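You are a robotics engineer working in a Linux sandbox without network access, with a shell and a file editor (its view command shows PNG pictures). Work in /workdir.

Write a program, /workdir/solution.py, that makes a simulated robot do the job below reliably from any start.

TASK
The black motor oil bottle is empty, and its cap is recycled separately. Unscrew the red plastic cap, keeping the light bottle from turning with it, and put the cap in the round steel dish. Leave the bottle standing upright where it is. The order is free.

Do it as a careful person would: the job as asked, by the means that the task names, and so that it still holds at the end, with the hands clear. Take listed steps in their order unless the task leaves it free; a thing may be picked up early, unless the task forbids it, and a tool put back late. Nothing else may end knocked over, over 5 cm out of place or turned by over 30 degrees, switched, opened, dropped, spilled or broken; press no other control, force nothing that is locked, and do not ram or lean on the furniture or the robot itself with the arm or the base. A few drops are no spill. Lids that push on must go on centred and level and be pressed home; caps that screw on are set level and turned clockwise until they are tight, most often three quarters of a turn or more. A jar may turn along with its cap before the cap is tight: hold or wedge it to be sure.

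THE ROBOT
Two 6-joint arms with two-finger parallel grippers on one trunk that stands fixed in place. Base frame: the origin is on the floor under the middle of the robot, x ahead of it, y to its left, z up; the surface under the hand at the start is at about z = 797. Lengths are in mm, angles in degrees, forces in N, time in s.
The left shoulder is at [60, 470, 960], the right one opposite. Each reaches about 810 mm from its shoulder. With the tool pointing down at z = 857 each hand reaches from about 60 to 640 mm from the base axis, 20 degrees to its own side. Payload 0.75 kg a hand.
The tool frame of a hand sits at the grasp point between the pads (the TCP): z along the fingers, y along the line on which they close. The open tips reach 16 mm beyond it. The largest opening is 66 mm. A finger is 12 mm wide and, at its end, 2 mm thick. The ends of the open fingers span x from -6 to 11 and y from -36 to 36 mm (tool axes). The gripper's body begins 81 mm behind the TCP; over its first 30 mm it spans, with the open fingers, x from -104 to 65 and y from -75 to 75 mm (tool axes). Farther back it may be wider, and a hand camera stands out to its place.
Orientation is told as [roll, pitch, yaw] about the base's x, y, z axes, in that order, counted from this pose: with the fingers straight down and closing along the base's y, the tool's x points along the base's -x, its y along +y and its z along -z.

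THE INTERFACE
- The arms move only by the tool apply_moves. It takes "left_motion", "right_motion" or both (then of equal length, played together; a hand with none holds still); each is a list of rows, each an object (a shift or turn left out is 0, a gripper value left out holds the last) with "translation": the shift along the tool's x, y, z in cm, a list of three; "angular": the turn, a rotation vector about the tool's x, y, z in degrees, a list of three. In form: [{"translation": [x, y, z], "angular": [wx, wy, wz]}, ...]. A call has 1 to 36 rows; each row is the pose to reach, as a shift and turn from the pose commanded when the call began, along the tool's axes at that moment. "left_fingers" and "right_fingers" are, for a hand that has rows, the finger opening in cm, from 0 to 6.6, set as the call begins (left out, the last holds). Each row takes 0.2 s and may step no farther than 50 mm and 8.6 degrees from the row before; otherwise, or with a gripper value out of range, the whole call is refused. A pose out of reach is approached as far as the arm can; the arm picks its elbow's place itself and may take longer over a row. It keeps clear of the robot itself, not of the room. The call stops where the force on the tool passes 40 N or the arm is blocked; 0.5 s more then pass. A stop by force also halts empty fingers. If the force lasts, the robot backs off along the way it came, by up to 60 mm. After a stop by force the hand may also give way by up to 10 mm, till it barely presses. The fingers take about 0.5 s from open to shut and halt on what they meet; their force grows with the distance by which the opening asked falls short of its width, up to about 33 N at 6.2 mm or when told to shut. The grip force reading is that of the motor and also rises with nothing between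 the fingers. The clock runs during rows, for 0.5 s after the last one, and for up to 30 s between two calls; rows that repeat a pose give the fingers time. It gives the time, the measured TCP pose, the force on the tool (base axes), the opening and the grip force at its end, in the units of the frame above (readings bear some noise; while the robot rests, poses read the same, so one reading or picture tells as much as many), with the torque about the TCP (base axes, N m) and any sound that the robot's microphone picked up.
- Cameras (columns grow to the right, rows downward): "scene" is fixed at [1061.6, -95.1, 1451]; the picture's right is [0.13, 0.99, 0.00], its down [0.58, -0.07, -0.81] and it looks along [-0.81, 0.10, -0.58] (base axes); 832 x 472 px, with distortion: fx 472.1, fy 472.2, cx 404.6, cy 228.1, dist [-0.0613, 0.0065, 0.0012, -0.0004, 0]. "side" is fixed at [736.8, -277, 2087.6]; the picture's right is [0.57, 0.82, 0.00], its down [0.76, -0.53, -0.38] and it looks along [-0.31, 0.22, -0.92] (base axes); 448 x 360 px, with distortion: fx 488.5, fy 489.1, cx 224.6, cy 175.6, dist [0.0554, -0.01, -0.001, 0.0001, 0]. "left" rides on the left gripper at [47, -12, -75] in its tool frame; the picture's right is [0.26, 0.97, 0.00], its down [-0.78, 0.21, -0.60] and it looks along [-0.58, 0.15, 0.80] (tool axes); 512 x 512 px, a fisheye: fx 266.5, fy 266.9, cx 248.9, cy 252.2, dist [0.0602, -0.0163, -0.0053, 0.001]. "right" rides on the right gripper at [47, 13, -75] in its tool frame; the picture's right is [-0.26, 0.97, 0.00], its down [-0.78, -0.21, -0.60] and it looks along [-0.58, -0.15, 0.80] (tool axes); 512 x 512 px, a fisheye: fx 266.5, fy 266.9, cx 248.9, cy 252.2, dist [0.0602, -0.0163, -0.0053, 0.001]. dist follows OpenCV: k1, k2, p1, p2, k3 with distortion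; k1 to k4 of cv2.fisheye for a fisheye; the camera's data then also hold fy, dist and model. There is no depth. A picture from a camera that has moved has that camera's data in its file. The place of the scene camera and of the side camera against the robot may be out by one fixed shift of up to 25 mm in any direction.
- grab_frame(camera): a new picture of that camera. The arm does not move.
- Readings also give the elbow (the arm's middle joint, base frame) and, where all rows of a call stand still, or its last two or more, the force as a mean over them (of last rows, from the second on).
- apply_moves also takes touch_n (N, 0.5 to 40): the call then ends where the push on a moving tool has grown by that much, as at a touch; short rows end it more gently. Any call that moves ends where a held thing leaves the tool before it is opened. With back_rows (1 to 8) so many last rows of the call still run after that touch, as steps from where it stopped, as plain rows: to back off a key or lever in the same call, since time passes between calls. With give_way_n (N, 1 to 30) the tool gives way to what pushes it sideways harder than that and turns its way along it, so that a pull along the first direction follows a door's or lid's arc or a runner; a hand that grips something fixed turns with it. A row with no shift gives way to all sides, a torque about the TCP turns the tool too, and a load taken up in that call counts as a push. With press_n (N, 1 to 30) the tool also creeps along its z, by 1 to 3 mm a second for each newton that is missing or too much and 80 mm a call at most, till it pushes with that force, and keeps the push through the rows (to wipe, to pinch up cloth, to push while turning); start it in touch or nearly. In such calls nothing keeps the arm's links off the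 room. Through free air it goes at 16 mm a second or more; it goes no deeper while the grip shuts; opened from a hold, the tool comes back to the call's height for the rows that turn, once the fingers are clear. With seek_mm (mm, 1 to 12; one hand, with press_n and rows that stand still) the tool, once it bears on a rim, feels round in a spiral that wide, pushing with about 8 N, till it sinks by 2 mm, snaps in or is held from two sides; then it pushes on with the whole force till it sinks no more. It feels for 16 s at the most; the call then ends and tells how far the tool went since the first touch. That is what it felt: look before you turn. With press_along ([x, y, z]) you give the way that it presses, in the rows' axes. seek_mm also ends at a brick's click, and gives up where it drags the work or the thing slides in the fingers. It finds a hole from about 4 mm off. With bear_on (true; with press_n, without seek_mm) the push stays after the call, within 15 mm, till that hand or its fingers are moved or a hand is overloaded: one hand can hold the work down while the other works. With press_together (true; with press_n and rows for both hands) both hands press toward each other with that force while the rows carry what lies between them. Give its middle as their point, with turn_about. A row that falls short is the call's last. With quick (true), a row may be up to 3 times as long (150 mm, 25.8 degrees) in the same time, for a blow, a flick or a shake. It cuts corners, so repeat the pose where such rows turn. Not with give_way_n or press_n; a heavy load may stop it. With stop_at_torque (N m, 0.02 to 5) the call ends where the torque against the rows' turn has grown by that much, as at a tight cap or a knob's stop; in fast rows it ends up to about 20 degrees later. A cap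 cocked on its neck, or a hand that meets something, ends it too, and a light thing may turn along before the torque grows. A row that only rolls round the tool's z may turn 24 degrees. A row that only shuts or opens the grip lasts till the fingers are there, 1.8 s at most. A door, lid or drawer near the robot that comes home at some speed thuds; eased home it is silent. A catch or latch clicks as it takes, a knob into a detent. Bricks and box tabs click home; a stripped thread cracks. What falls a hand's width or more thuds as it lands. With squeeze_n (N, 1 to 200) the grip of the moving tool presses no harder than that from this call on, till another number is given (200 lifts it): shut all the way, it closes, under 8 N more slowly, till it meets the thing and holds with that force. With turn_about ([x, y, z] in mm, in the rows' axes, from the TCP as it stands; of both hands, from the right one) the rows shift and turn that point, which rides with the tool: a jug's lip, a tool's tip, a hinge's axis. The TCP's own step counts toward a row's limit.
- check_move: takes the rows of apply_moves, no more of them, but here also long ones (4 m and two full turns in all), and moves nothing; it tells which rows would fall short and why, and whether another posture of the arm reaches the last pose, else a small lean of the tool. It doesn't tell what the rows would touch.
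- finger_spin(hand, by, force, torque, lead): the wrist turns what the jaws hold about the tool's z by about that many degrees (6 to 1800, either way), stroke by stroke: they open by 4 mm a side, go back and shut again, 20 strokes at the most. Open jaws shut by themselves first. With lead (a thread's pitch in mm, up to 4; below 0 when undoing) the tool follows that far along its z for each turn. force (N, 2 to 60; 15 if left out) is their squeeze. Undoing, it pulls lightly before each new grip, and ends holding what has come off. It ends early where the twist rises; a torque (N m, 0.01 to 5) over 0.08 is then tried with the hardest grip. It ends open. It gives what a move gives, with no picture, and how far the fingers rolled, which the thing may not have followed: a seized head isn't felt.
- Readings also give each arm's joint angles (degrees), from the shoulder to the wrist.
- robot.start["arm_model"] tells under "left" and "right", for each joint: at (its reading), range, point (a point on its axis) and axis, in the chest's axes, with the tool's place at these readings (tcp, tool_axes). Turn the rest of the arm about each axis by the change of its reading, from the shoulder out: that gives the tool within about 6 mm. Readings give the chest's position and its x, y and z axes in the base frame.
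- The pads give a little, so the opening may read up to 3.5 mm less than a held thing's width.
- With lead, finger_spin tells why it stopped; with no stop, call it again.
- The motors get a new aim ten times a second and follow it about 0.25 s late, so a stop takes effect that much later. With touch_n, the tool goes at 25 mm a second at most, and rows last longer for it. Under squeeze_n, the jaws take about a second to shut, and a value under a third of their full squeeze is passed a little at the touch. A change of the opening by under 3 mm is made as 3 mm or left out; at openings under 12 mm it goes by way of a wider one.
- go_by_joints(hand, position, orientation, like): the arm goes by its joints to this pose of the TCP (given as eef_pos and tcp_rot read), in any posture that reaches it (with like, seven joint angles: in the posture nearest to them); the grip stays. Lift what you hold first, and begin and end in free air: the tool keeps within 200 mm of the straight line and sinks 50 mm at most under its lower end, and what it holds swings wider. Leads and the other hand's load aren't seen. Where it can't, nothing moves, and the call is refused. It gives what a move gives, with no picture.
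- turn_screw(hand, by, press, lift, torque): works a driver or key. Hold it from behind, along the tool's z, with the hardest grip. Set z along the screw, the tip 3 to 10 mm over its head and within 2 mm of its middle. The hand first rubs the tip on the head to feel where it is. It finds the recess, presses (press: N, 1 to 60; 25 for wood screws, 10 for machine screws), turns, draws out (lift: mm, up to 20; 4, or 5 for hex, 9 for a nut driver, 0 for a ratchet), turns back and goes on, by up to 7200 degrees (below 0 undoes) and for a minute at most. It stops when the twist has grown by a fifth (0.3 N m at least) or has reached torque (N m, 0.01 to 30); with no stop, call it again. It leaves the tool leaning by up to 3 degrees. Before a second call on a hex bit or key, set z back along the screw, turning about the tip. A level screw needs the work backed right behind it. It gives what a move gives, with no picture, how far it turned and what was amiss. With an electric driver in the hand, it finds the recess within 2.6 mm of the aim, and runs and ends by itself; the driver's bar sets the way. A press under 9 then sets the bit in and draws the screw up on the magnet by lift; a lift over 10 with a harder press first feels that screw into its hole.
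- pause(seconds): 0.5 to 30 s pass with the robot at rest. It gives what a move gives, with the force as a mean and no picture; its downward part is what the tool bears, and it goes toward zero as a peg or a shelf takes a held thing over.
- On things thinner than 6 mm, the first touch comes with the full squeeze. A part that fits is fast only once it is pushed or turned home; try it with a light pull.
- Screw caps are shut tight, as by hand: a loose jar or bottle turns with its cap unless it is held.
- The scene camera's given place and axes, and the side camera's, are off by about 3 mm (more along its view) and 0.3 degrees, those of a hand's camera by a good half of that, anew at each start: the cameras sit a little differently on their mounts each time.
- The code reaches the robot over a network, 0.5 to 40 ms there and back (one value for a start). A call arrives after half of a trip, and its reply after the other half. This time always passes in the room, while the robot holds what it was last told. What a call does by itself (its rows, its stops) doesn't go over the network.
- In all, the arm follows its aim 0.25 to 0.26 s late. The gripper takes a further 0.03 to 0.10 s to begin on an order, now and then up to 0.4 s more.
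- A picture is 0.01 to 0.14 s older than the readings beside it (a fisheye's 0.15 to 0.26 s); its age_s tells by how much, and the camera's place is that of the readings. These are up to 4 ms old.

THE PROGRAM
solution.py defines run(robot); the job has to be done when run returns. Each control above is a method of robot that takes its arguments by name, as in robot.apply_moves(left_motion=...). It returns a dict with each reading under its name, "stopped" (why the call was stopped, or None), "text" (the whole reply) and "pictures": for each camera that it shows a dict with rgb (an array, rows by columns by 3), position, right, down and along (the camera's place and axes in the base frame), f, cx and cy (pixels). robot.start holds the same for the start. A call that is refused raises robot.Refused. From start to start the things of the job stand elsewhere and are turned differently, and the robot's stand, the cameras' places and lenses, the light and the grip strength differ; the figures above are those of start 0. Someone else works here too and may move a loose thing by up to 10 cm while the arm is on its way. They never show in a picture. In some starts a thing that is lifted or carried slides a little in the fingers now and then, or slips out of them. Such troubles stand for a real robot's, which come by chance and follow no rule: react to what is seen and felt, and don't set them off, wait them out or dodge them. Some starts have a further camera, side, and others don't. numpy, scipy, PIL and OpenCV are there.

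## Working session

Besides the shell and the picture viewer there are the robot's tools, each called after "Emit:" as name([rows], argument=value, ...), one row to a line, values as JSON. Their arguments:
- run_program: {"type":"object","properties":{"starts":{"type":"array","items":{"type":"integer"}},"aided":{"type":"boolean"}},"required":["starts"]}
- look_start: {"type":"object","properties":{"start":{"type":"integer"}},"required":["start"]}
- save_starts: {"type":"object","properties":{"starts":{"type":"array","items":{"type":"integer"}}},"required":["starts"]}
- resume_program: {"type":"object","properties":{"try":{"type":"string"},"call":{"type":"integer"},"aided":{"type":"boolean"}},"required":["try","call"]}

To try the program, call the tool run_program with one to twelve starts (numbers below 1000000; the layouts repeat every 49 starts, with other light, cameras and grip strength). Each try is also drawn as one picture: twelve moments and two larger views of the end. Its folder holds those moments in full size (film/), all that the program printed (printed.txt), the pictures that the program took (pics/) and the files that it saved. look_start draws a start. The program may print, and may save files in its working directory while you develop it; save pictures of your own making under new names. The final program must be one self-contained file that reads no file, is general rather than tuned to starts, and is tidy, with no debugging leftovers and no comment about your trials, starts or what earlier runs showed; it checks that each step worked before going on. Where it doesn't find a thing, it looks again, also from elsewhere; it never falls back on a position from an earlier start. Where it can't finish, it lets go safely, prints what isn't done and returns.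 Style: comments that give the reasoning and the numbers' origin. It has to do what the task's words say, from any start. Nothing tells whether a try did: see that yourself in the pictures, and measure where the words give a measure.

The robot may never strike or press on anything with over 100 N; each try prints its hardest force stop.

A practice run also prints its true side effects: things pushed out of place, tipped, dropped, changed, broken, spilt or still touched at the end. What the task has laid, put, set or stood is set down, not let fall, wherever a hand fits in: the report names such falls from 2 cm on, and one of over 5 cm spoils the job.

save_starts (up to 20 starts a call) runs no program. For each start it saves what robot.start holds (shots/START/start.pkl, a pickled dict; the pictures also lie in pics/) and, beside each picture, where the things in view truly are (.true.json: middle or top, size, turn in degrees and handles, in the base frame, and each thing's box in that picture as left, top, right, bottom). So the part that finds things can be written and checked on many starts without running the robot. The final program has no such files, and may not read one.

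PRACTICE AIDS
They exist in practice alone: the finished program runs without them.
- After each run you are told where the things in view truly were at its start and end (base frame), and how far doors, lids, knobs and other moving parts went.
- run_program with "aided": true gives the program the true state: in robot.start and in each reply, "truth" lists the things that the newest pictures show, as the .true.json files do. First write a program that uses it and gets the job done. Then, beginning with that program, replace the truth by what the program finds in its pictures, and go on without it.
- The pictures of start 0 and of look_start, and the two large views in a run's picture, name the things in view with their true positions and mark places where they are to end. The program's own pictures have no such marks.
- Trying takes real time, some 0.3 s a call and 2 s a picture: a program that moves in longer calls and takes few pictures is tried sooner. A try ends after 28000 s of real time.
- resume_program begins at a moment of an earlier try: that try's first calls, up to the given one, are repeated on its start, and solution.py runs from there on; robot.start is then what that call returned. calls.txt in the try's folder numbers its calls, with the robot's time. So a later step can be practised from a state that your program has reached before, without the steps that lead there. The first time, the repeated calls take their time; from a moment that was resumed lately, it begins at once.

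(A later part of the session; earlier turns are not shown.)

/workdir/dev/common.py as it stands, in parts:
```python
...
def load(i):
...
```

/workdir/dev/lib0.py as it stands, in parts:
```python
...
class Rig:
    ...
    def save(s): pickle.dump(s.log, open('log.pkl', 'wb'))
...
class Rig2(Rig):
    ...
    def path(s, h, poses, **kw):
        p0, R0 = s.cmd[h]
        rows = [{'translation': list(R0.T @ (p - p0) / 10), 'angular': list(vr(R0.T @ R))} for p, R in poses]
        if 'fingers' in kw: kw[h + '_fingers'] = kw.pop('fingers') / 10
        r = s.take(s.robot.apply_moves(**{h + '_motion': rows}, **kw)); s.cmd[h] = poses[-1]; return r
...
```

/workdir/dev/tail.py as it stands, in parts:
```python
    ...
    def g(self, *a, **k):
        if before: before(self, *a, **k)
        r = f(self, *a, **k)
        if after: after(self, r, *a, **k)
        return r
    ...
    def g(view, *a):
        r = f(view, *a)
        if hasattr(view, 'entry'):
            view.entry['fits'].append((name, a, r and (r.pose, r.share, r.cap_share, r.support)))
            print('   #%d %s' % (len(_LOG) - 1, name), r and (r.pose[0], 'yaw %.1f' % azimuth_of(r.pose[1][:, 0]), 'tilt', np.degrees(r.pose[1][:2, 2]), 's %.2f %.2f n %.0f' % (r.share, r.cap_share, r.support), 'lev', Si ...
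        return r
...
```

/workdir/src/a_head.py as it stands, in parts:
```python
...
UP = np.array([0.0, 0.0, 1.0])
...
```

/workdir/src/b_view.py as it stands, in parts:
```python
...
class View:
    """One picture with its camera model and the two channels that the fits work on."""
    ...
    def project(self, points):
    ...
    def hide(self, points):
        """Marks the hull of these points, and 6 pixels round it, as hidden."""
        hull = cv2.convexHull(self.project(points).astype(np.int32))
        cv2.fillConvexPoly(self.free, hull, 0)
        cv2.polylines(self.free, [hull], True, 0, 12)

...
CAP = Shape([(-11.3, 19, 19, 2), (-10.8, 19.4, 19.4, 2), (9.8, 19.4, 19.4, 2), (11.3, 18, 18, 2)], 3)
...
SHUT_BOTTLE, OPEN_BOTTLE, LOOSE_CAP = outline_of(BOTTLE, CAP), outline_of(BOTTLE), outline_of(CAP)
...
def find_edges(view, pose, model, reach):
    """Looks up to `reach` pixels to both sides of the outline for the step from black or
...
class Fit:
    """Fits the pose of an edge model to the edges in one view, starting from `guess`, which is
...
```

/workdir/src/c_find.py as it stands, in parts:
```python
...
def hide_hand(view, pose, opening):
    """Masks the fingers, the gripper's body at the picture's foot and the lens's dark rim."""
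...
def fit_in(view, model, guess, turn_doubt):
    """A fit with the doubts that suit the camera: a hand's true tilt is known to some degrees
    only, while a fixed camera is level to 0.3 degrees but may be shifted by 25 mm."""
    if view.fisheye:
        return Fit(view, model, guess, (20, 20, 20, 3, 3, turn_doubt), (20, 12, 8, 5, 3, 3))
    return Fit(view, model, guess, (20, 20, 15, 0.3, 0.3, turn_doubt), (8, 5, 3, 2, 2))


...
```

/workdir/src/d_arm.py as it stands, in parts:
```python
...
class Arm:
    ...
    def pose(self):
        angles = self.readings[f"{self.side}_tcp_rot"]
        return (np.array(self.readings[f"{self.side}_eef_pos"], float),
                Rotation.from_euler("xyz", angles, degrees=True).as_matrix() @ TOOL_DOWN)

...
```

```bash
cd /workdir; ls runs/009_start0 runs/009_start0/film; grep -n "" runs/009_start0/printed.txt | sed -n 95,200p | cut -c1-220
```

```text
runs/009_start0:
calls.txt
film
film.png
pics
printed.txt
solution.py
views.pkl

runs/009_start0/film:
00_0s.png
01_17s.png
02_52s.png
03_76s.png
04_101s.png
05_139s.png
06_157s.png
07_183s.png
08_200s.png
09_230s.png
10_253s.png
11_272s.png
95:  t101 r follow at [ 387.2   63.9 1017.7] e [ 0.2 -1.4  0.5] [ 0.3 -0.  -0.2] F 19 q4 62 w 66.0 
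96:   #18 find_bottle (array([ 388.9,   65.4, 1014.6]), 'yaw -41.9', 'tilt', array([ 1.1, -1. ]), 's 0.76 0.92 n 84', 'lev', array([ 388.9,   65.4, 1014.6]))
97:  t102 r follow at [ 387.1   65.1 1018.1] e [-0.8  0.5 -0.1] [-0.1 -0.  -0.1] F 23 q4 61 w 66.0 
98:  t104 r fing0  at [ 387.8   65.1 1017.9] e [-0.1  0.5 -0.3] [-0.2  0.1 -0. ] F 23 q4 60 w 37.7 
99:      truth  mot [387.0, 63.0, 909.0] y136.0 t0 | lid [387.0, 64.0, 1015.0] y19.0 t1 | ste [578.0, -24.0, 818.0] y-167.0 t0 |
100:  t106 r follow at [ 387.7   64.4 1017.8] e [0.8 0.4 0.8] [-0.2 -0.1 -0.2] F 24 q4 57 w 37.7 
101:  t107 r follow at [ 388.2   63.9 1029.6] e [ 1.3 -0.1 -0.4] [-0.2 -0.2 -0.2] F 13 q4 55 w 37.7 
102:  t109 r follow at [ 388.2   63.7 1037.3] e [ 1.3 -0.3 -3.7] [-0.1 -0.1 -0.1] F 9 q4 54 w 37.7 
103:PULL True
104:  t110 r follow at [ 387.1   64.4 1053.9] e [ 2.  -2.2  0.1] [-0.2 -0.2 -0.1] F 27 q4 50 w 37.7 
105:  t112 r travel at [546.  -67.8 931.6] e [0.4 0.2 2.1] [ 0.1 -0.2  0.1] F 7 q4 70 w 37.6 
106:   #19 find_dish (array([581.1, -35.4, 774.1]), 'yaw -0.0', 'tilt', array([2.5, 0.4]), 's 0.72 0.00 n 75', 'lev', array([587.9, -34.4, 776. ]))
107:  t113 r travel at [554.5 -62.4 929.4] e [-0.5 -0.8 -0.1] [-0.   0.1  0.2] F 6 q4 70 w 37.6 
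108:   #20 find_dish (array([580.7, -17.1, 803.1]), 'yaw 0.0', 'tilt', array([ 0.7, -1.5]), 's 0.63 0.00 n 70', 'lev', array([582.3, -20.4, 802.3]))
109:  t114 r travel at [549.4 -49.1 930.3] e [-0.6 -0.8  0.8] [ 0.  -0.1 -0.2] F 22 q4 69 w 37.6 
110:   #21 find_dish (array([575. , -13.9, 802.8]), 'yaw 0.0', 'tilt', array([ 0.1, -2.2]), 's 0.63 0.00 n 68', 'lev', array([575.1, -18.7, 801.6]))
111:SETDOWN [574.1 -19.6 816.1]
112:  t117 r follow at [568.3 -23.6 839.1] e [0.2 1.1 1. ] [-0.2 -0.2  0. ] F 20 q4 63 w 37.6 
113:  t119 r follow at [576.4 -17.3 831.2] e [ 2.3  2.3 15.1] [ 1.1 -0.9  0.2] F 27 q4 60 w 37.6 
114:Starting afresh: the hand met something on its way down.
115:GLANCE t119 None (array([ 384.8,   66.9, 1012. ]), '318') [566.8 -31.1 800. ] None
116:  t121 r fing0  at [576.7 -17.1 831.2] e [ 2.6  2.5 15.1] [ 1.1 -0.9  0.2] F 24 q4 60 w 37.6 
117:      truth  mot [386.0, 63.0, 909.0] y136.0 t0 | lid [577.0, -18.0, 824.0] y18.0 t6 | ste [578.0, -24.0, 818.0] y-167.0 t0 |
118:  t125 r follow at [542.1 -47.5 930.6] e [-0.7 -0.9 -0.5] [0.  0.1 0.3] F 24 q4 72 w 37.6 
119:  t128 r travel at [ 287.5 -408.5 1135.4] e [ 0.7  0.7 -0.5] [-0.1 -0.1 -0. ] F 7 q4 100 w 37.6 
120:  t129 l follow at [365.2  86.1 902.8] e [1.1 0.3 2. ] [-0.3 -0.3  0.1] F 9 q4 132 w 54.1 
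121:  t130 l fing66 at [365.1  86.4 901.1] e [1.  0.6 0.3] [-0.1  0.   0.2] F 5 q4 132 w 66.0 
122:      truth  mot [386.0, 63.0, 908.0] y136.0 t0 | lid [279.0, -411.0, 1127.0] y-10.0 t28 | ste [578.0, -24.0, 818.0] y-167.0 t0 |
123:  t133 l follow at [313.7 133.4 920.7] e [1.  0.8 1.3] [-0.2 -0.1  0.3] F 15 q4 146 w 66.0 
124:RELEASED True
125:      truth  mot [386.0, 63.0, 908.0] y136.0 t0 | lid [279.0, -411.0, 1127.0] y-10.0 t28 | ste [578.0, -24.0, 818.0] y-167.0 t0 |
126:  t139 l travel at [ 286.   409.4 1136.3] e [-0.8  0.2  0.4] [-0.1 -0.3 -0.2] F 13 q4 100 w 66.0 
127:      truth parked mot [386.0, 63.0, 908.0] y136.0 t0 | lid [279.0, -411.0, 1128.0] y-10.0 t28 | ste [578.0, -24.0, 818.0] y-167.0 t0 |
128:GLANCE t139 None (array([ 384.8,   66.9, 1012. ]), '318') [566.4 -30.6 800. ] None
129:  t142 r travel at [532.8 -59.1 930.2] e [-1.4 -0.5  0.7] [-0.3  0.4  0.1] F 19 q4 75 w 37.6 
130:   #23 find_dish None
131:GLANCE t142 None (array([ 384.8,   66.9, 1012. ]), '318') [566.4 -30.5 800. ] None
132:Starting afresh: the hand does not see the dish.
133:GLANCE t142 None (array([ 384.8,   66.9, 1012. ]), '318') [566.5 -30.6 800. ] None
134:  t142 l travel at [ 286.1  409.6 1137.3] e [-0.7  0.4  1.4] [-0.1 -0.3 -0.1] F 9 q4 100 w 66.0 
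135:  t145 r fing0  at [533.6 -58.3 930.8] e [-0.6  0.3  1.3] [-0.1  0.2  0.2] F 16 q4 75 w 37.6 
136:      truth  mot [386.0, 63.0, 908.0] y136.0 t0 | lid [534.0, -59.0, 919.0] y18.0 t7 | ste [578.0, -24.0, 818.0] y-167.0 t0 |
137:  t148 r travel at [ 287.1 -408.9 1134.9] e [ 0.3  0.3 -1. ] [-0.1 -0.1 -0. ] F 8 q4 100 w 37.6 
138:      truth parked mot [386.0, 63.0, 908.0] y136.0 t0 | lid [279.0, -411.0, 1125.0] y-10.0 t28 | ste [578.0, -24.0, 818.0] y-167.0 t0 |
139:GLANCE t148 None (array([ 384.8,   66.9, 1012. ]), '318') [566.4 -30.6 800. ] None
140:  t151 r travel at [532.9 -59.9 929.9] e [-1.3 -1.3  0.4] [-0.4  0.1  0.1] F 18 q4 75 w 37.6 
141:   #24 find_dish (array([581.7,  -7.2, 797.3]), 'yaw 0.0', 'tilt', array([ 0.4, -1.8]), 's 0.52 0.00 n 58', 'lev', array([582.8, -11.5, 796. ]))
142:  t152 r travel at [542.6 -47.  929.9] e [-0.5 -0.8  0.4] [ 0.1  0.1 -0. ] F 21 q4 70 w 37.6 
143:   #25 find_dish (array([578.2, -15.6, 800.4]), 'yaw 0.0', 'tilt', array([ 1.6, -1.5]), 's 0.64 0.00 n 71', 'lev', array([581.7, -18.9, 800.6]))
144:SETDOWN [573.2 -26.4 815.1]
145:  t155 r follow at [565.5 -31.3 837.9] e [-1.8  0.3  0.8] [-0.1  0.  -0.1] F 21 q4 64 w 37.6 
146:  t157 r follow at [577.7 -22.2 835.4] e [ 4.5  4.2 20.3] [ 1.3 -1.3 -0.1] F 29 q4 60 w 37.6 
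147:Starting afresh: the hand met something on its way down.
148:GLANCE t157 None (array([ 384.8,   66.9, 1012. ]), '318') [566.8 -31.1 800. ] None
149:  t157 l travel at [ 286.9  409.9 1138.4] e [0.1 0.7 2.5] [-0.1 -0.4 -0. ] F 5 q4 100 w 66.0 
150:  t158 r fing0  at [578.1 -21.9 835.3] e [ 4.9  4.5 20.2] [ 1.4 -1.3 -0.2] F 26 q4 60 w 37.6 
151:      truth  mot [386.0, 63.0, 908.0] y136.0 t0 | lid [578.0, -22.0, 824.0] y18.0 t4 | ste [578.0, -24.0, 818.0] y-167.0 t0 |
152:  t162 r follow at [543.2 -53.6 929.9] e [ 1.1  0.1 -0.2] [ 0.  -0.4  0. ] F 24 q4 72 w 37.6 
153:  t165 r travel at [ 287.2 -408.5 1134.6] e [ 0.4  0.7 -1.3] [-0.   0.1  0.3] F 7 q4 100 w 37.6 
154:      truth parked mot [386.0, 63.0, 908.0] y136.0 t0 | lid [279.0, -411.0, 1125.0] y-10.0 t31 | ste [578.0, -24.0, 818.0] y-167.0 t0 |
155:GLANCE t165 None (array([ 384.8,   66.9, 1012. ]), '318') [566.4 -30.5 800. ] None
156:  t169 r travel at [533.2 -59.4 929.9] e [-1.  -0.9  0.4] [-0.   0.1 -0.2] F 18 q4 75 w 37.6 
157:   #26 find_dish (array([581.7,  -7.1, 798.3]), 'yaw 0.0', 'tilt', array([ 0.5, -2.3]), 's 0.51 0.00 n 55', 'lev', array([582.8, -12.4, 796.7]))
158:  t170 r travel at [542.5 -47.9 930.2] e [-0.6 -0.8  0.7] [-0.1  0.1 -0.1] F 21 q4 70 w 37.6 
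159:   #27 find_dish (array([577.5, -15.6, 800.5]), 'yaw 0.0', 'tilt', array([ 1.5, -1.3]), 's 0.63 0.00 n 70', 'lev', array([580.9, -18.5, 800.8]))
160:SETDOWN [572.4 -26.  815.3]
161:  t172 r follow at [566.5 -31.  837.1] e [ 0.1  0.2 -0.2] [ 0.1 -0.2  0.1] F 21 q4 64 w 37.6 
162:  t174 r follow at [577.5 -23.3 834.6] e [ 5.1  2.7 19.3] [ 1.2 -1.6 -0.4] F 25 q4 60 w 37.6 
163:Starting afresh: the hand met something on its way down.
164:GLANCE t174 None (array([ 384.8,   66.9, 1012. ]), '318') [566.8 -30.9 800. ] None
165:  t174 l travel at [ 287.3  410.1 1138.3] e [0.5 0.9 2.4] [-0.1 -0.3 -0. ] F 2 q4 100 w 66.0 
166:  t176 r fing0  at [577.8 -23.1 834.6] e [ 5.4  2.9 19.3] [ 1.2 -1.6 -0.4] F 23 q4 60 w 37.6 
167:      truth  mot [386.0, 63.0, 908.0] y136.0 t0 | lid [578.0, -24.0, 823.0] y18.0 t3 | ste [578.0, -24.0, 818.0] y-167.0 t0 |
168:  t180 r follow at [541.9 -54.9 929.5] e [ 0.7 -1.7 -0.8] [ 0.   0.  -0.2] F 24 q4 72 w 37.6 
169:  t183 r travel at [ 287.8 -409.4 1134.6] e [ 1.  -0.2 -1.3] [-0.1  0.3  0. ] F 8 q4 100 w 37.6 
170:      truth parked mot [386.0, 63.0, 908.0] y136.0 t0 | lid [279.0, -412.0, 1125.0] y-11.0 t34 | ste [578.0, -24.0, 818.0] y-167.0 t0 |
171:GLANCE t183 None (array([ 384.8,   66.9, 1012. ]), '318') [566.4 -30.5 800. ] None
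172:  t186 r travel at [533.5 -60.2 929.8] e [-0.7 -1.7  0.3] [-0.3  0.4 -0.2] F 18 q4 75 w 37.6 
173:   #28 find_dish None
174:GLANCE t186 None (array([ 384.8,   66.9, 1012. ]), '318') [566.5 -30.5 800. ] None
175:Starting afresh: the hand does not see the dish.
176:GLANCE t186 None (array([ 384.8,   66.9, 1012. ]), '318') [566.5 -30.5 800. ] None
177:  t186 l travel at [ 287.3  410.2 1138. ] e [0.5 1.  2.1] [ 0.  -0.3  0. ] F 1 q4 100 w 66.0 
178:  t189 r fing0  at [534.6 -58.3 930.5] e [0.4 0.2 1. ] [-0.1  0.2 -0.1] F 16 q4 75 w 37.6 
179:      truth  mot [386.0, 63.0, 908.0] y136.0 t0 | lid [535.0, -60.0, 919.0] y18.0 t2 | ste [578.0, -24.0, 818.0] y-167.0 t0 |
180:  t192 r travel at [ 287.1 -408.2 1135.2] e [ 0.3  1.  -0.7] [-0.   0.   0.1] F 8 q4 100 w 37.6 
181:      truth parked mot [386.0, 63.0, 908.0] y136.0 t0 | lid [279.0, -411.0, 1126.0] y-11.0 t33 | ste [578.0, -24.0, 818.0] y-167.0 t0 |
182:GLANCE t192 None (array([ 384.8,   66.9, 1012. ]), '318') [566.5 -30.6 800. ] None
183:  t195 r travel at [533.7 -59.6 930.6] e [-0.5 -1.1  1.1] [-0.2  0.2 -0.1] F 18 q4 75 w 37.6 
184:   #29 find_dish (array([581.9,  -7.9, 798.3]), 'yaw 0.0', 'tilt', array([ 0.6, -2. ]), 's 0.51 0.00 n 56', 'lev', array([583.4, -12.6, 797.1]))
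185:  t196 r travel at [542.9 -47.6 929.7] e [-0.9 -0.4  0.2] [0.1 0.2 0. ] F 21 q4 70 w 37.6 
186:   #30 find_dish (array([577.9, -15.7, 800.3]), 'yaw 0.0', 'tilt', array([ 1.6, -1.4]), 's 0.64 0.00 n 71', 'lev', array([581.6, -19. , 800.6]))
187:SETDOWN [573.1 -26.4 815.1]
188:  t198 r follow at [567.6 -31.9 837.8] e [ 0.5 -0.3  0.7] [ 0.  -0.1  0.1] F 22 q4 64 w 37.6 
189:  t200 r follow at [577.8 -23.7 834.8] e [ 4.7  2.7 19.7] [ 1.2 -1.6 -0. ] F 25 q4 60 w 37.6 
190:Starting afresh: the hand met something on its way down.
191:GLANCE t200 None (array([ 384.8,   66.9, 1012. ]), '318') [566.8 -30.9 800. ] None
192:  t200 l travel at [ 287.4  410.2 1137.9] e [0.6 1.  2. ] [ 0.  -0.2  0. ] F 1 q4 100 w 66.0 
193:  t202 r fing0  at [578.  -23.5 834.8] e [ 4.9  2.9 19.7] [ 1.3 -1.7 -0. ] F 22 q4 60 w 37.6 
194:      truth  mot [386.0, 63.0, 908.0] y136.0 t0 | lid [578.0, -24.0, 823.0] y18.0 t3 | ste [578.0, -24.0, 818.0] y-167.0 t0 |
195:  t206 r follow at [542.3 -53.5 928.3] e [ 0.4  0.1 -1.8] [ 0.  -0.3  0.2] F 24 q4 72 w 37.6 
196:  t209 r travel at [ 287.9 -409.1 1135.2] e [ 1.1  0.1 -0.7] [-0.1 -0.2  0.1] F 7 q4 100 w 37.6 
197:      truth parked mot [386.0, 63.0, 908.0] y136.0 t0 | lid [279.0, -411.0, 1126.0] y-11.0 t34 | ste [578.0, -24.0, 818.0] y-167.0 t0 |
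198:GLANCE t209 None (array([ 384.8,   66.9, 1012. ]), '318') [566.5 -30.5 800. ] None
199:  t212 r travel at [532.8 -59.5 929.8] e [-1.4 -1.1  0.3] [-0.1  0.4 -0.1] F 19 q4 75 w 37.6 
200:   #31 find_dish (array([581.4,  -6.3, 796.9]), 'yaw 0.0', 'tilt', array([ 0.5, -2. ]), 's 0.52 0.00 n 58', 'lev', array([582.6, -10.9, 795.5]))
```

```bash
cd /workdir; python -c "
from PIL import Image
for n in ('06_157s','08_200s'):
    im=Image.open('runs/009_start0/film/%s.png'%n); print(im.size)
"; cat shots/0/pics/*scene*.true.json 2>/dev/null | head -80; ls shots/0 shots/0/pics
```

```text
(640, 400)
(640, 400)
{"time_s": 0.0, "things": [{"name": "motor oil bottle", "centre": [384.0, 64.0, 908.0], "size": [117.0, 58.0, 223.0], "yaw": 136.0, "tilt": 0, "foot_top_z": [797.0, 1020.0], "box": [414, 200, 468, 303]}, {"name": "lid", "centre": [384.0, 64.0, 1012.0], "size": [40.0, 40.0, 22.0], "yaw": 136.0, "tilt": 0, "foot_top_z": [1001.0, 1023.0], "box": [432, 181, 455, 203]}, {"name": "steel parts dish", "centre": [578.0, -24.0, 818.0], "size": [150.0, 146.0, 42.0], "yaw": -167.0, "tilt": 0, "foot_top_z": [797.0, 839.0], "box": [361, 318, 456, 399]}]}shots/0:
pics
start.pkl

shots/0/pics:
000_left.json
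000_left.png
000_left.true.json
000_right.json
000_right.png
000_right.true.json
000_scene.json
000_scene.png
000_scene.true.json
000_side.json
000_side.png
000_side.true.json
```

View /workdir/runs/009_start0/film/06_157s.png

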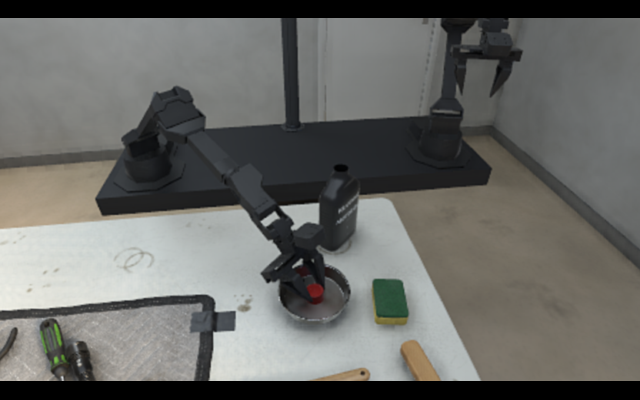

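```bash
cd /workdir; mkdir -p /tmp/v; python -c "
from PIL import Image
import pickle,cv2,numpy as np
im=Image.open('runs/009_start0/film/06_157s.png').crop((220,180,380,340)).resize((800,800),Image.BICUBIC); im.save('/tmp/v/a.png')
L=pickle.load(open('runs/009_start0/views.pkl','rb'))
ims=[cv2.imdecode(L[i]['jpg'],1) for i in (19,20,21,23)]
Image.fromarray(np.vstack([np.hstack(ims[:2]),np.hstack(ims[2:])])).save('/tmp/v/b.png')
"
```

```text
(no output)
```

View /tmp/v/a.png

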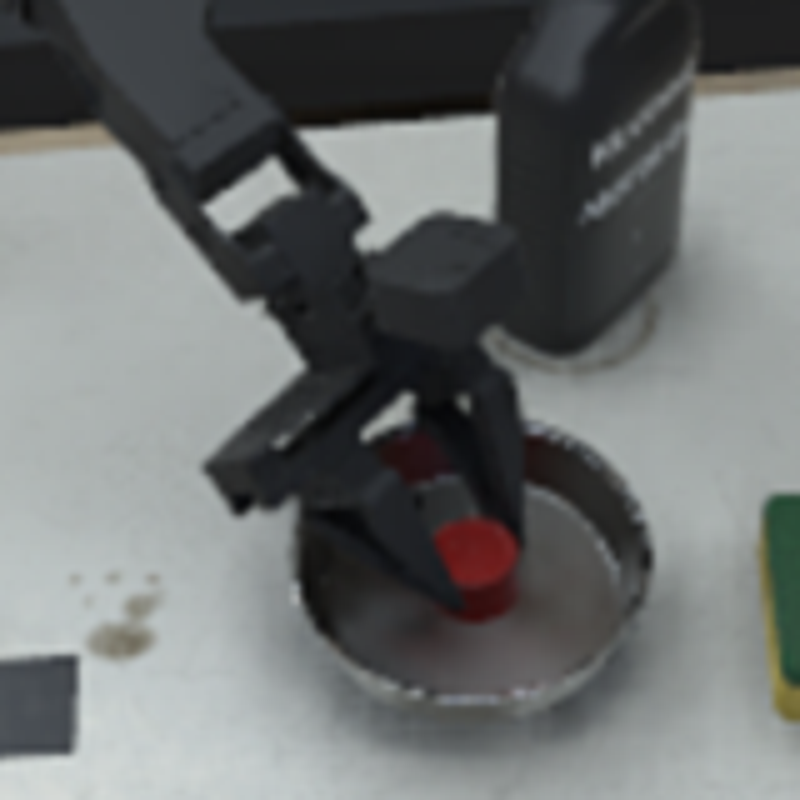

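View /tmp/v/b.png

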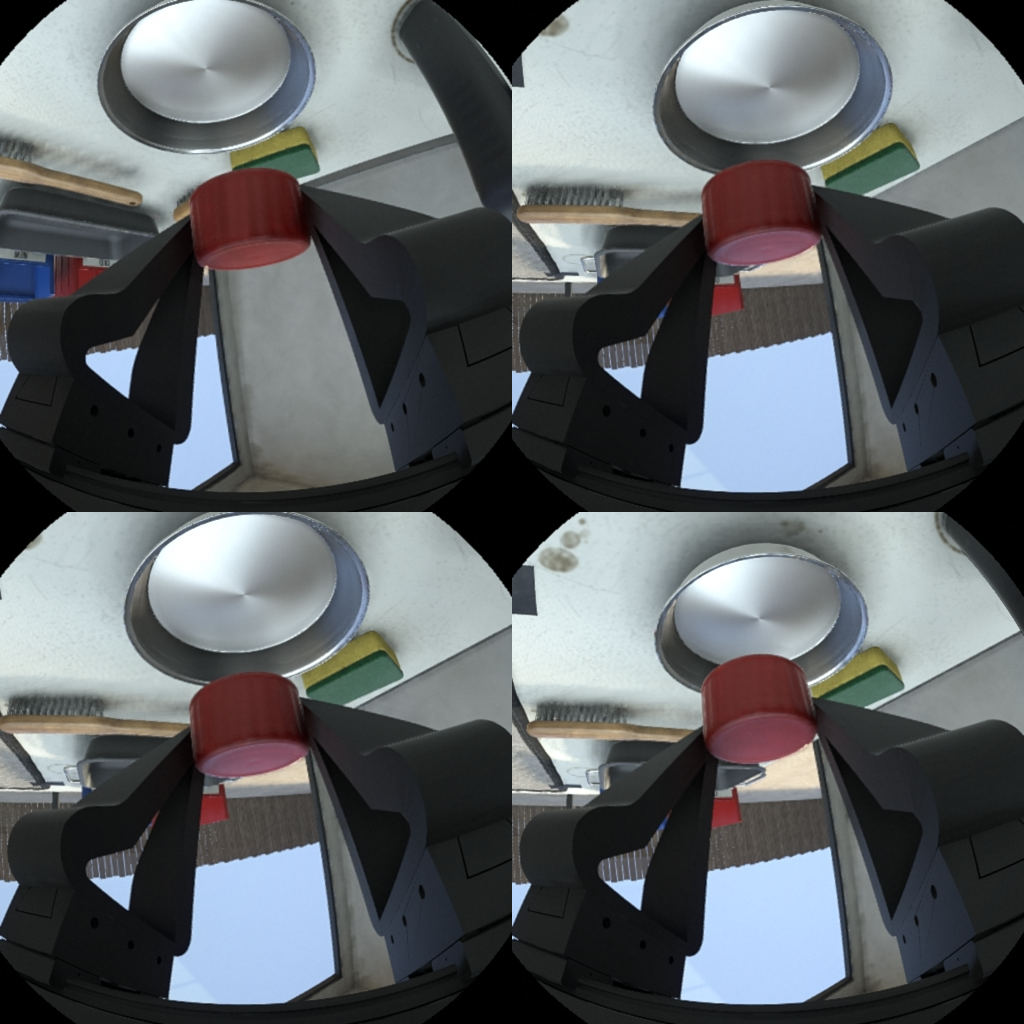

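```bash
cd /workdir; cat dev/common.py; cat > dev/logv.py <<'E'
import pickle,sys,cv2,numpy as np
sys.path.insert(0,'/workdir')
import glob
src=''.join(open(f).read() for f in sorted(glob.glob('/workdir/src/[a-f]_*.py')))
exec(src)
np.set_printoptions(precision=1,suppress=True,linewidth=200)
def logged(run):
    L=pickle.load(open('/workdir/runs/%s/views.pkl'%run,'rb'))
    for e in L:
        e['rgb']=cv2.imdecode(e['jpg'],1)
    return L
def view_of(e):
    v=View(dict(e['pic'],rgb=e['rgb'])); hide_hand(v,e['pose'],e['opening']); return v
def draw(v,rgb,model,pose,reach=3,scale=1):
    im=cv2.resize(rgb,None,fx=scale,fy=scale,interpolation=cv2.INTER_CUBIC)
    im[cv2.resize(v.free,None,fx=scale,fy=scale)==0]//=2
    if pose is not None:
        pts,out,edges,st,oc=find_edges(v,pose,model,reach)
        pix=v.project(pose[0]+pts@pose[1].T)
        for p,e,s in zip(pix,edges,st):
            cv2.circle(im,tuple(((p+.5)*scale).astype(int)),1,(255,255,0),-1)
            if s>.3: cv2.circle(im,tuple(((e+.5)*scale).astype(int)),1,(0,255,0),-1)
    return im
def sheet(ims,n,path):
    while len(ims)%n: ims.append(ims[0]*0)
    cv2.imwrite(path,np.vstack([np.hstack(ims[i:i+n]) for i in range(0,len(ims),n)])[...,::-1])
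E
cat > /tmp/t1.py <<'E'
exec(open('/workdir/dev/logv.py').read())
L=logged('009_start0')
ims=[]
for i in range(17,len(L)):
    e=L[i]
    if e['side']!='right': continue
    v=view_of(e); p,R=e['pose']
    f=fit_in(v,LOOSE_CAP,(p-4*UP,np.eye(3)),0.1)
    f2=Fit(v,LOOSE_CAP,(p-4*UP,np.eye(3)),(10,10,10,15,15,.1),(20,12,8,5,3,3))
    print(i,'tcp',p,'cap rel',f2.pose[0]-p,'tool',(f2.pose[0]-p)@R,'tilt',np.degrees(f2.pose[1][:2,2]),'%.2f'%f2.share, 'lean %.1f'%np.degrees(np.arccos(-R[2,2])))
    if i in(19,20,21,23):
        d=fit_in(v,dish_edges,(np.array([578,-20,800.]),np.eye(3)),0.1)
        print('   dish',d.pose[0],np.degrees(d.pose[1][:2,2]),d.share,d.support)
        im=draw(v,e['rgb'],dish_edges,d.pose,scale=2)
        im2=draw(v,e['rgb'],LOOSE_CAP,f2.pose,scale=2)
        im[310:]=im2[310:]
        ims.append(im[:600,130:830])
sheet(ims,2,'/tmp/v/a.png')
E
python /tmp/t1.py
```

```text
import pickle,json,glob,os,numpy as np,cv2
def load(i):
    d=pickle.load(open(f'/workdir/shots/{i}/start.pkl','rb'))
    T={};B={}
    for f in glob.glob(f'/workdir/shots/{i}/pics/*.true.json'):
        c=os.path.basename(f).split('_')[1].split('.')[0]
        for t in json.load(open(f))['things']:
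            T[t['name']]=t
            B[c,t['name']]=t.get('box')
    return d,T,B
17 tcp [ 388.5   64.4 1014.8] cap rel [-1.4  0.9 -1.3] tool [0.4 1.5 1.5] tilt [3.  0.4] 0.98 lean 39.0
18 tcp [ 387.2   63.9 1017.7] cap rel [ 1.7  1.5 -3.1] tool [0.2 0.1 3.8] tilt [ 1.3 -1.7] 0.93 lean 40.2
19 tcp [546.  -67.8 931.6] cap rel [-0.9  1.7 -3.4] tool [1.4 1.6 3.2] tilt [0.6 0.2] 0.99 lean 40.2
   dish [573.  -30.8 796.6] [-0.1 -9.9] 0.18878688486949696 23.409573723817623
20 tcp [554.5 -62.4 929.4] cap rel [-0.3  1.8 -6.1] tool [3.2 1.6 5.3] tilt [-1.3 -1.5] 0.98 lean 39.9
   dish [580.7 -17.1 803.2] [ 0.7 -1.5] 0.6324078992158875 70.19727681296351
21 tcp [549.4 -49.1 930.3] cap rel [-0.5  1.7 -5.8] tool [3.2 1.7 4.9] tilt [-1.3 -1.7] 0.97 lean 40.1
   dish [575.  -13.9 802.8] [ 0.1 -2.2] 0.6316610951250236 68.21939827350255
23 tcp [532.8 -59.1 930.2] cap rel [ -0.3   1.7 -12.2] tool [ 7.   1.5 10. ] tilt [-2.9 -3.4] 0.96 lean 39.5
   dish [578.7 -11.  797.2] [0.4 1.8] 0.3723051920292756 41.32587631524959
24 tcp [532.9 -59.9 929.9] cap rel [ -0.3   2.1 -12.2] tool [ 6.8  1.9 10.1] tilt [-3.3 -3.3] 0.95 lean 39.7
25 tcp [542.6 -47.  929.9] cap rel [ -0.6   2.  -12.4] tool [ 7.3  1.8 10.1] tilt [-3.3 -3.7] 0.94 lean 40.0
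26 tcp [533.2 -59.4 929.9] cap rel [ -0.7   1.7 -11.9] tool [7.2 1.7 9.5] tilt [-1.1 -1.9] 0.95 lean 39.9
27 tcp [542.5 -47.9 930.2] cap rel [ -1.    1.6 -12. ] tool [7.4 1.9 9.4] tilt [-1.3 -1.6] 0.94 lean 39.9
28 tcp [533.5 -60.2 929.8] cap rel [ -1.1   1.7 -11.8] tool [7.3 2.  9.3] tilt [1.  0.1] 0.96 lean 39.5
29 tcp [533.7 -59.6 930.6] cap rel [ -0.9   1.8 -12. ] tool [7.3 1.9 9.5] tilt [ 0.4 -0.2] 0.96 lean 39.7
30 tcp [542.9 -47.6 929.7] cap rel [ -1.2   1.5 -11.6] tool [7.4 1.8 9. ] tilt [ 0.2 -0.6] 0.95 lean 39.9
31 tcp [532.8 -59.5 929.8] cap rel [ -1.    1.4 -11.9] tool [7.5 1.7 9.3] tilt [ 0.6 -0.2] 0.95 lean 39.6
32 tcp [542.8 -46.5 930.2] cap rel [ -1.2   1.3 -11.8] tool [7.6 1.7 9.1] tilt [ 0.6 -0.1] 0.94 lean 39.8
33 tcp [533.  -59.8 930.4] cap rel [ -0.7   1.4 -12. ] tool [7.4 1.5 9.4] tilt [0.3 0. ] 0.95 lean 40.0
34 tcp [532.9 -59.8 930.3] cap rel [ -0.8   1.4 -12.2] tool [7.6 1.5 9.6] tilt [0.6 0.3] 0.95 lean 39.6
35 tcp [534.1 -59.7 930. ] cap rel [ -1.1   1.2 -12.2] tool [7.8 1.7 9.4] tilt [ 0.4 -0.2] 0.96 lean 39.5
36 tcp [544.3 -47.2 930.1] cap rel [ -1.4   1.1 -12. ] tool [7.9 1.8 9. ] tilt [ 0.7 -0.7] 0.94 lean 40.1
```

View /tmp/v/a.png

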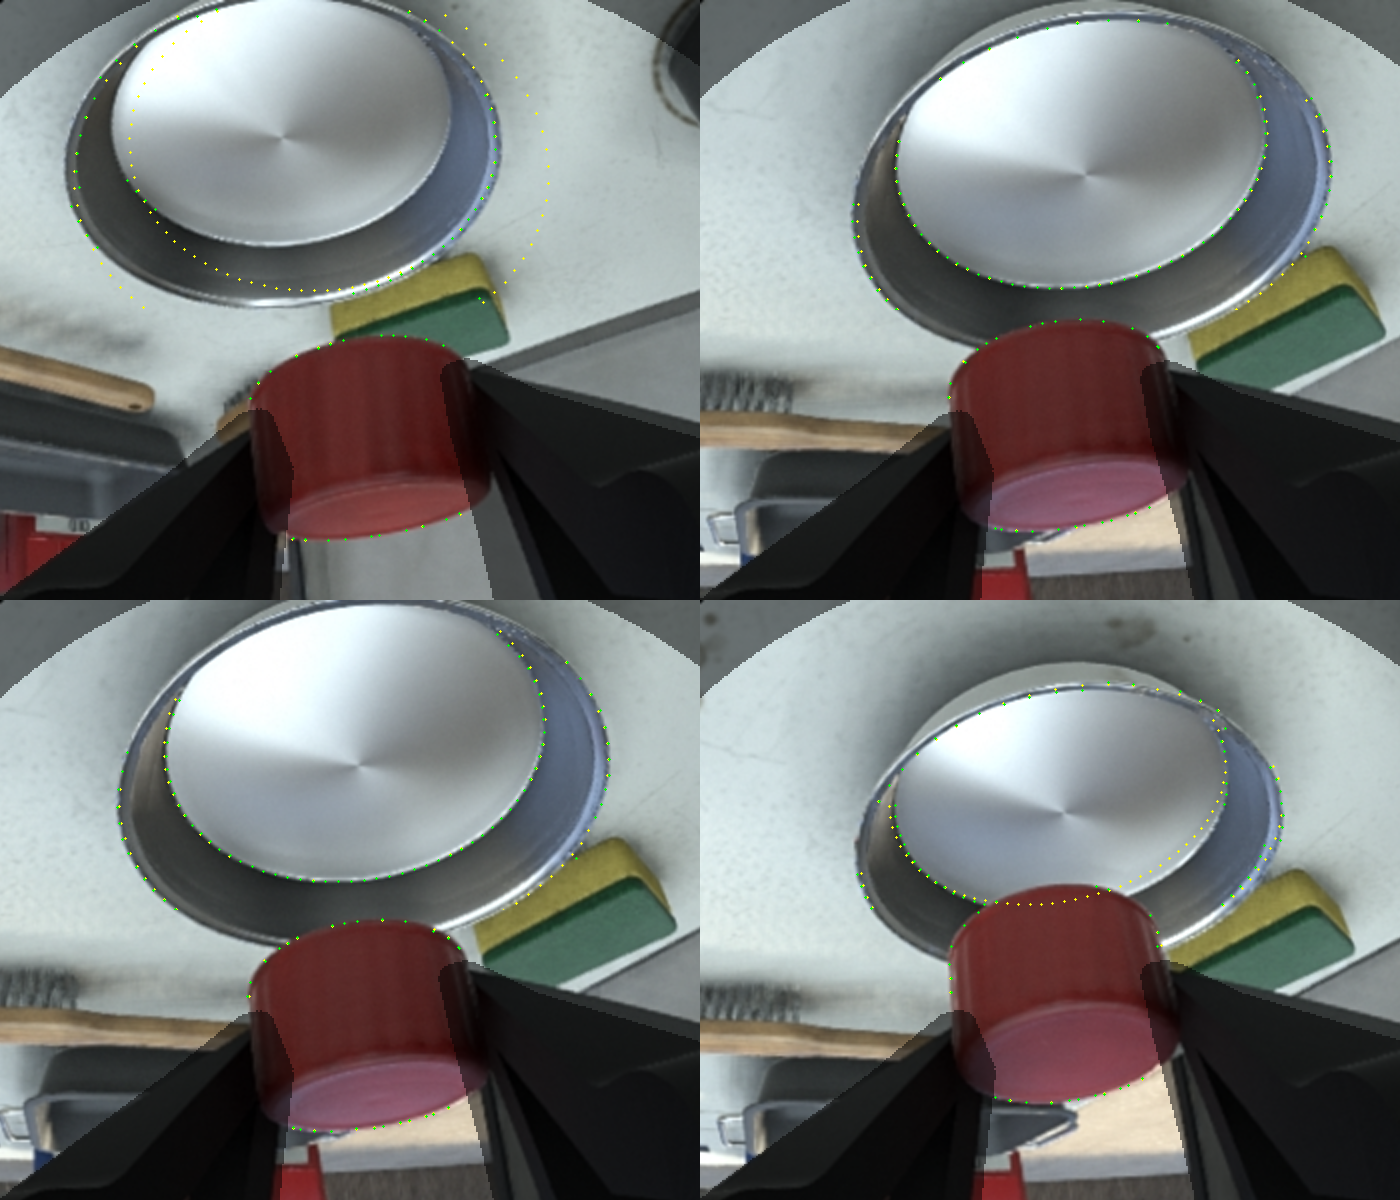

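```bash
cd /workdir; grep -n "" runs/009_start0/calls.txt | sed -n 85,125p | cut -c1-200; cat > solution.py <<'E'
def run(robot):
    def tr():
        for t in robot.grab_frame(camera='side')['truth']: print(t['name'], t['centre'], t.get('tilt'), t.get('foot_top_z'))
    tr()
    r=robot.apply_moves(right_motion=[{"translation":[0,0,0]}]*5, right_fingers=5.4)
    print(r['right_eef_pos']); tr()
    r=robot.pause(seconds=2)
    print(r['right_eef_pos']); tr()
    robot.grab_frame(camera='right')
E
```

```text
85:85 91.3 s grab_frame
86:86 93.6 s apply_moves
87:87 95.1 s apply_moves
88:88 96.4 s apply_moves
89:89 98.1 s apply_moves
90:90 98.2 s grab_frame
91:91 98.2 s grab_frame
92:92 100.8 s apply_moves
93:93 100.8 s grab_frame
94:94 101.8 s apply_moves
95:95 103.5 s apply_moves
96:96 103.5 s grab_frame
97:97 105.8 s apply_moves
98:98 107.3 s apply_moves
99:99 108.7 s apply_moves
100:100 109.8 s apply_moves
101:101 111.0 s go_by_joints
102:102 111.9 s go_by_joints
103:103 112.0 s grab_frame
104:104 113.4 s go_by_joints
105:105 113.4 s grab_frame
106:106 114.3 s go_by_joints
107:107 114.3 s grab_frame
108:108 116.9 s apply_moves
109:109 118.8 s apply_moves
110:110 118.8 s grab_frame
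111:111 118.9 s grab_frame
112:112 120.8 s apply_moves
113:113 120.8 s grab_frame
114:114 124.7 s apply_moves
115:115 126.2 s go_by_joints
116:116 127.6 s go_by_joints
117:117 128.7 s apply_moves
118:118 130.4 s apply_moves
119:119 130.4 s grab_frame
120:120 133.0 s apply_moves
121:121 133.0 s grab_frame
122:122 133.0 s grab_frame
123:123 134.5 s go_by_joints
124:124 136.0 s go_by_joints
125:125 137.5 s go_by_joints
```

Emit:
resume_program(try="009_start0", call=109, aided=true)

```text
start 0: the program ran to its end; ended at 123 s after 6 calls; force stops 0; side effects: oil is still touched; dish is still touched; picture: runs/010_start0/film.png
truly, at the start (base frame, mm): motor oil bottle middle [384.0, 64.0, 908.0], turned 136.0 degrees; lid middle [384.0, 64.0, 1012.0], turned 136.0 degrees; steel parts dish middle [578.0, -24.0, 818.0], turned -167.0 degrees
truly, at the end (base frame, mm): motor oil bottle middle [386.0, 63.0, 909.0], turned 136.0 degrees; lid middle [577.0, -18.0, 822.0], turned 18.0 degrees; steel parts dish middle [578.0, -24.0, 818.0], turned -167.0 degrees; sponge middle [610.0, 130.0, 813.0]; wire brush middle [775.0, -90.0, 817.0], turned -86.0 degrees; nail brush middle [760.0, 140.0, 814.0], turned 10.0 degrees; roasting tin middle [940.0, 15.0, 822.0], turned -90.0 degrees
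truly, parts that move: lockout tail cap turns from 0 (shut) to 90 (open) degrees: 0 at the start, 0 to 0 on the way, 0 at the end; flashlight button slides from 0 (shut) to 2 (open) mm: -0 at the start, -0 to -0 on the way, -0 at the end
motor oil bottle [386.0, 63.0, 909.0] 0 [797.0, 1020.0]
lid [576.0, -18.0, 824.0] 6 [810.0, 838.0]
steel parts dish [578.0, -24.0, 818.0] 0 [797.0, 839.0]
sponge [610.0, 130.0, 813.0] None None
wire brush [775.0, -90.0, 817.0] 0 [797.0, 837.0]
nail brush [760.0, 140.0, 814.0] 0 [797.0, 831.0]
roasting tin [940.0, 15.0, 822.0] 0 [797.0, 847.0]
lockout tail cap [773.0, -405.0, 813.0] None None
[576.6, -17.7, 828.3]
motor oil bottle [386.0, 63.0, 909.0] 0 [797.0, 1020.0]
lid [577.0, -18.0, 822.0] 0 [811.0, 833.0]
steel parts dish [578.0, -24.0, 818.0] 0 [797.0, 839.0]
sponge [610.0, 130.0, 813.0] None None
wire brush [775.0, -90.0, 817.0] 0 [797.0, 837.0]
nail brush [760.0, 140.0, 814.0] 0 [797.0, 831.0]
roasting tin [940.0, 15.0, 822.0] 0 [797.0, 847.0]
lockout tail cap [773.0, -405.0, 813.0] None None
[576.8, -17.5, 828.3]
motor oil bottle [386.0, 63.0, 909.0] 0 [797.0, 1020.0]
lid [577.0, -18.0, 822.0] 0 [811.0, 833.0]
steel parts dish [578.0, -24.0, 818.0] 0 [797.0, 839.0]
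sponge [610.0, 130.0, 813.0] None None
wire brush [775.0, -90.0, 817.0] 0 [797.0, 837.0]
nail brush [760.0, 140.0, 814.0] 0 [797.0, 831.0]
roasting tin [940.0, 15.0, 822.0] 0 [797.0, 847.0]
lockout tail cap [773.0, -405.0, 813.0] None None
```

```bash
cd /workdir; cat > /tmp/t2.py <<'E'
exec(open('/workdir/dev/logv.py').read())
L=logged('009_start0')
V=[]
for i in (19,20,21,23,24,25,27,28):
    e=L[i]; v=view_of(e); p,R=e['pose']
    f2=Fit(v,LOOSE_CAP,(p-4*UP,np.eye(3)),(10,10,10,15,15,.1),(20,12,8,5,3,3))
    v.hide(f2.pose[0]+CAP.points.reshape(-1,3)@f2.pose[1].T)
    fits=[fit_in(v,dish_edges,(np.array([578+dx,-20+dy,800.+dz]),np.eye(3)),0.1) for dx in(-12,0,12) for dy in (-12,0,12) for dz in(-20,0)]
    f=max(fits,key=lambda f:f.support); print(i,f.pose[0],'%.2f'%f.share, sum(g.support>.95*f.support for g in fits))
    V.append((v,f.pose))
for depth in (27,29,31,33):
  row=[]
  for r in (62,63,64,65,66):
    WALL_FOOT=(r,38-depth)
    row.append(np.mean([Fit(v,dish_edges,p,(20,20,20,3,3,.1),(6,4,3,3)).share for v,p in V]))
  print(depth,np.round(np.array(row)*100))
E
python /tmp/t2.py
```

```text
19 [580.6 -36.2 774. ] 0.73 5
20 [580.7 -17.  803.1] 0.72 12
21 [575.  -13.9 802.8] 0.72 12
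23 [580.6  -8.5 798.6] 0.65 8
24 [581.8  -7.2 797.3] 0.66 8
25 [578.1 -15.7 800.4] 0.72 13
27 [577.2 -15.7 800.6] 0.70 8
28 [581.8  -6.4 797. ] 0.64 7
27 [75. 63. 47. 45. 48.]
29 [73. 75. 59. 50. 44.]
31 [59. 72. 69. 58. 51.]
33 [52. 64. 68. 64. 55.]
```

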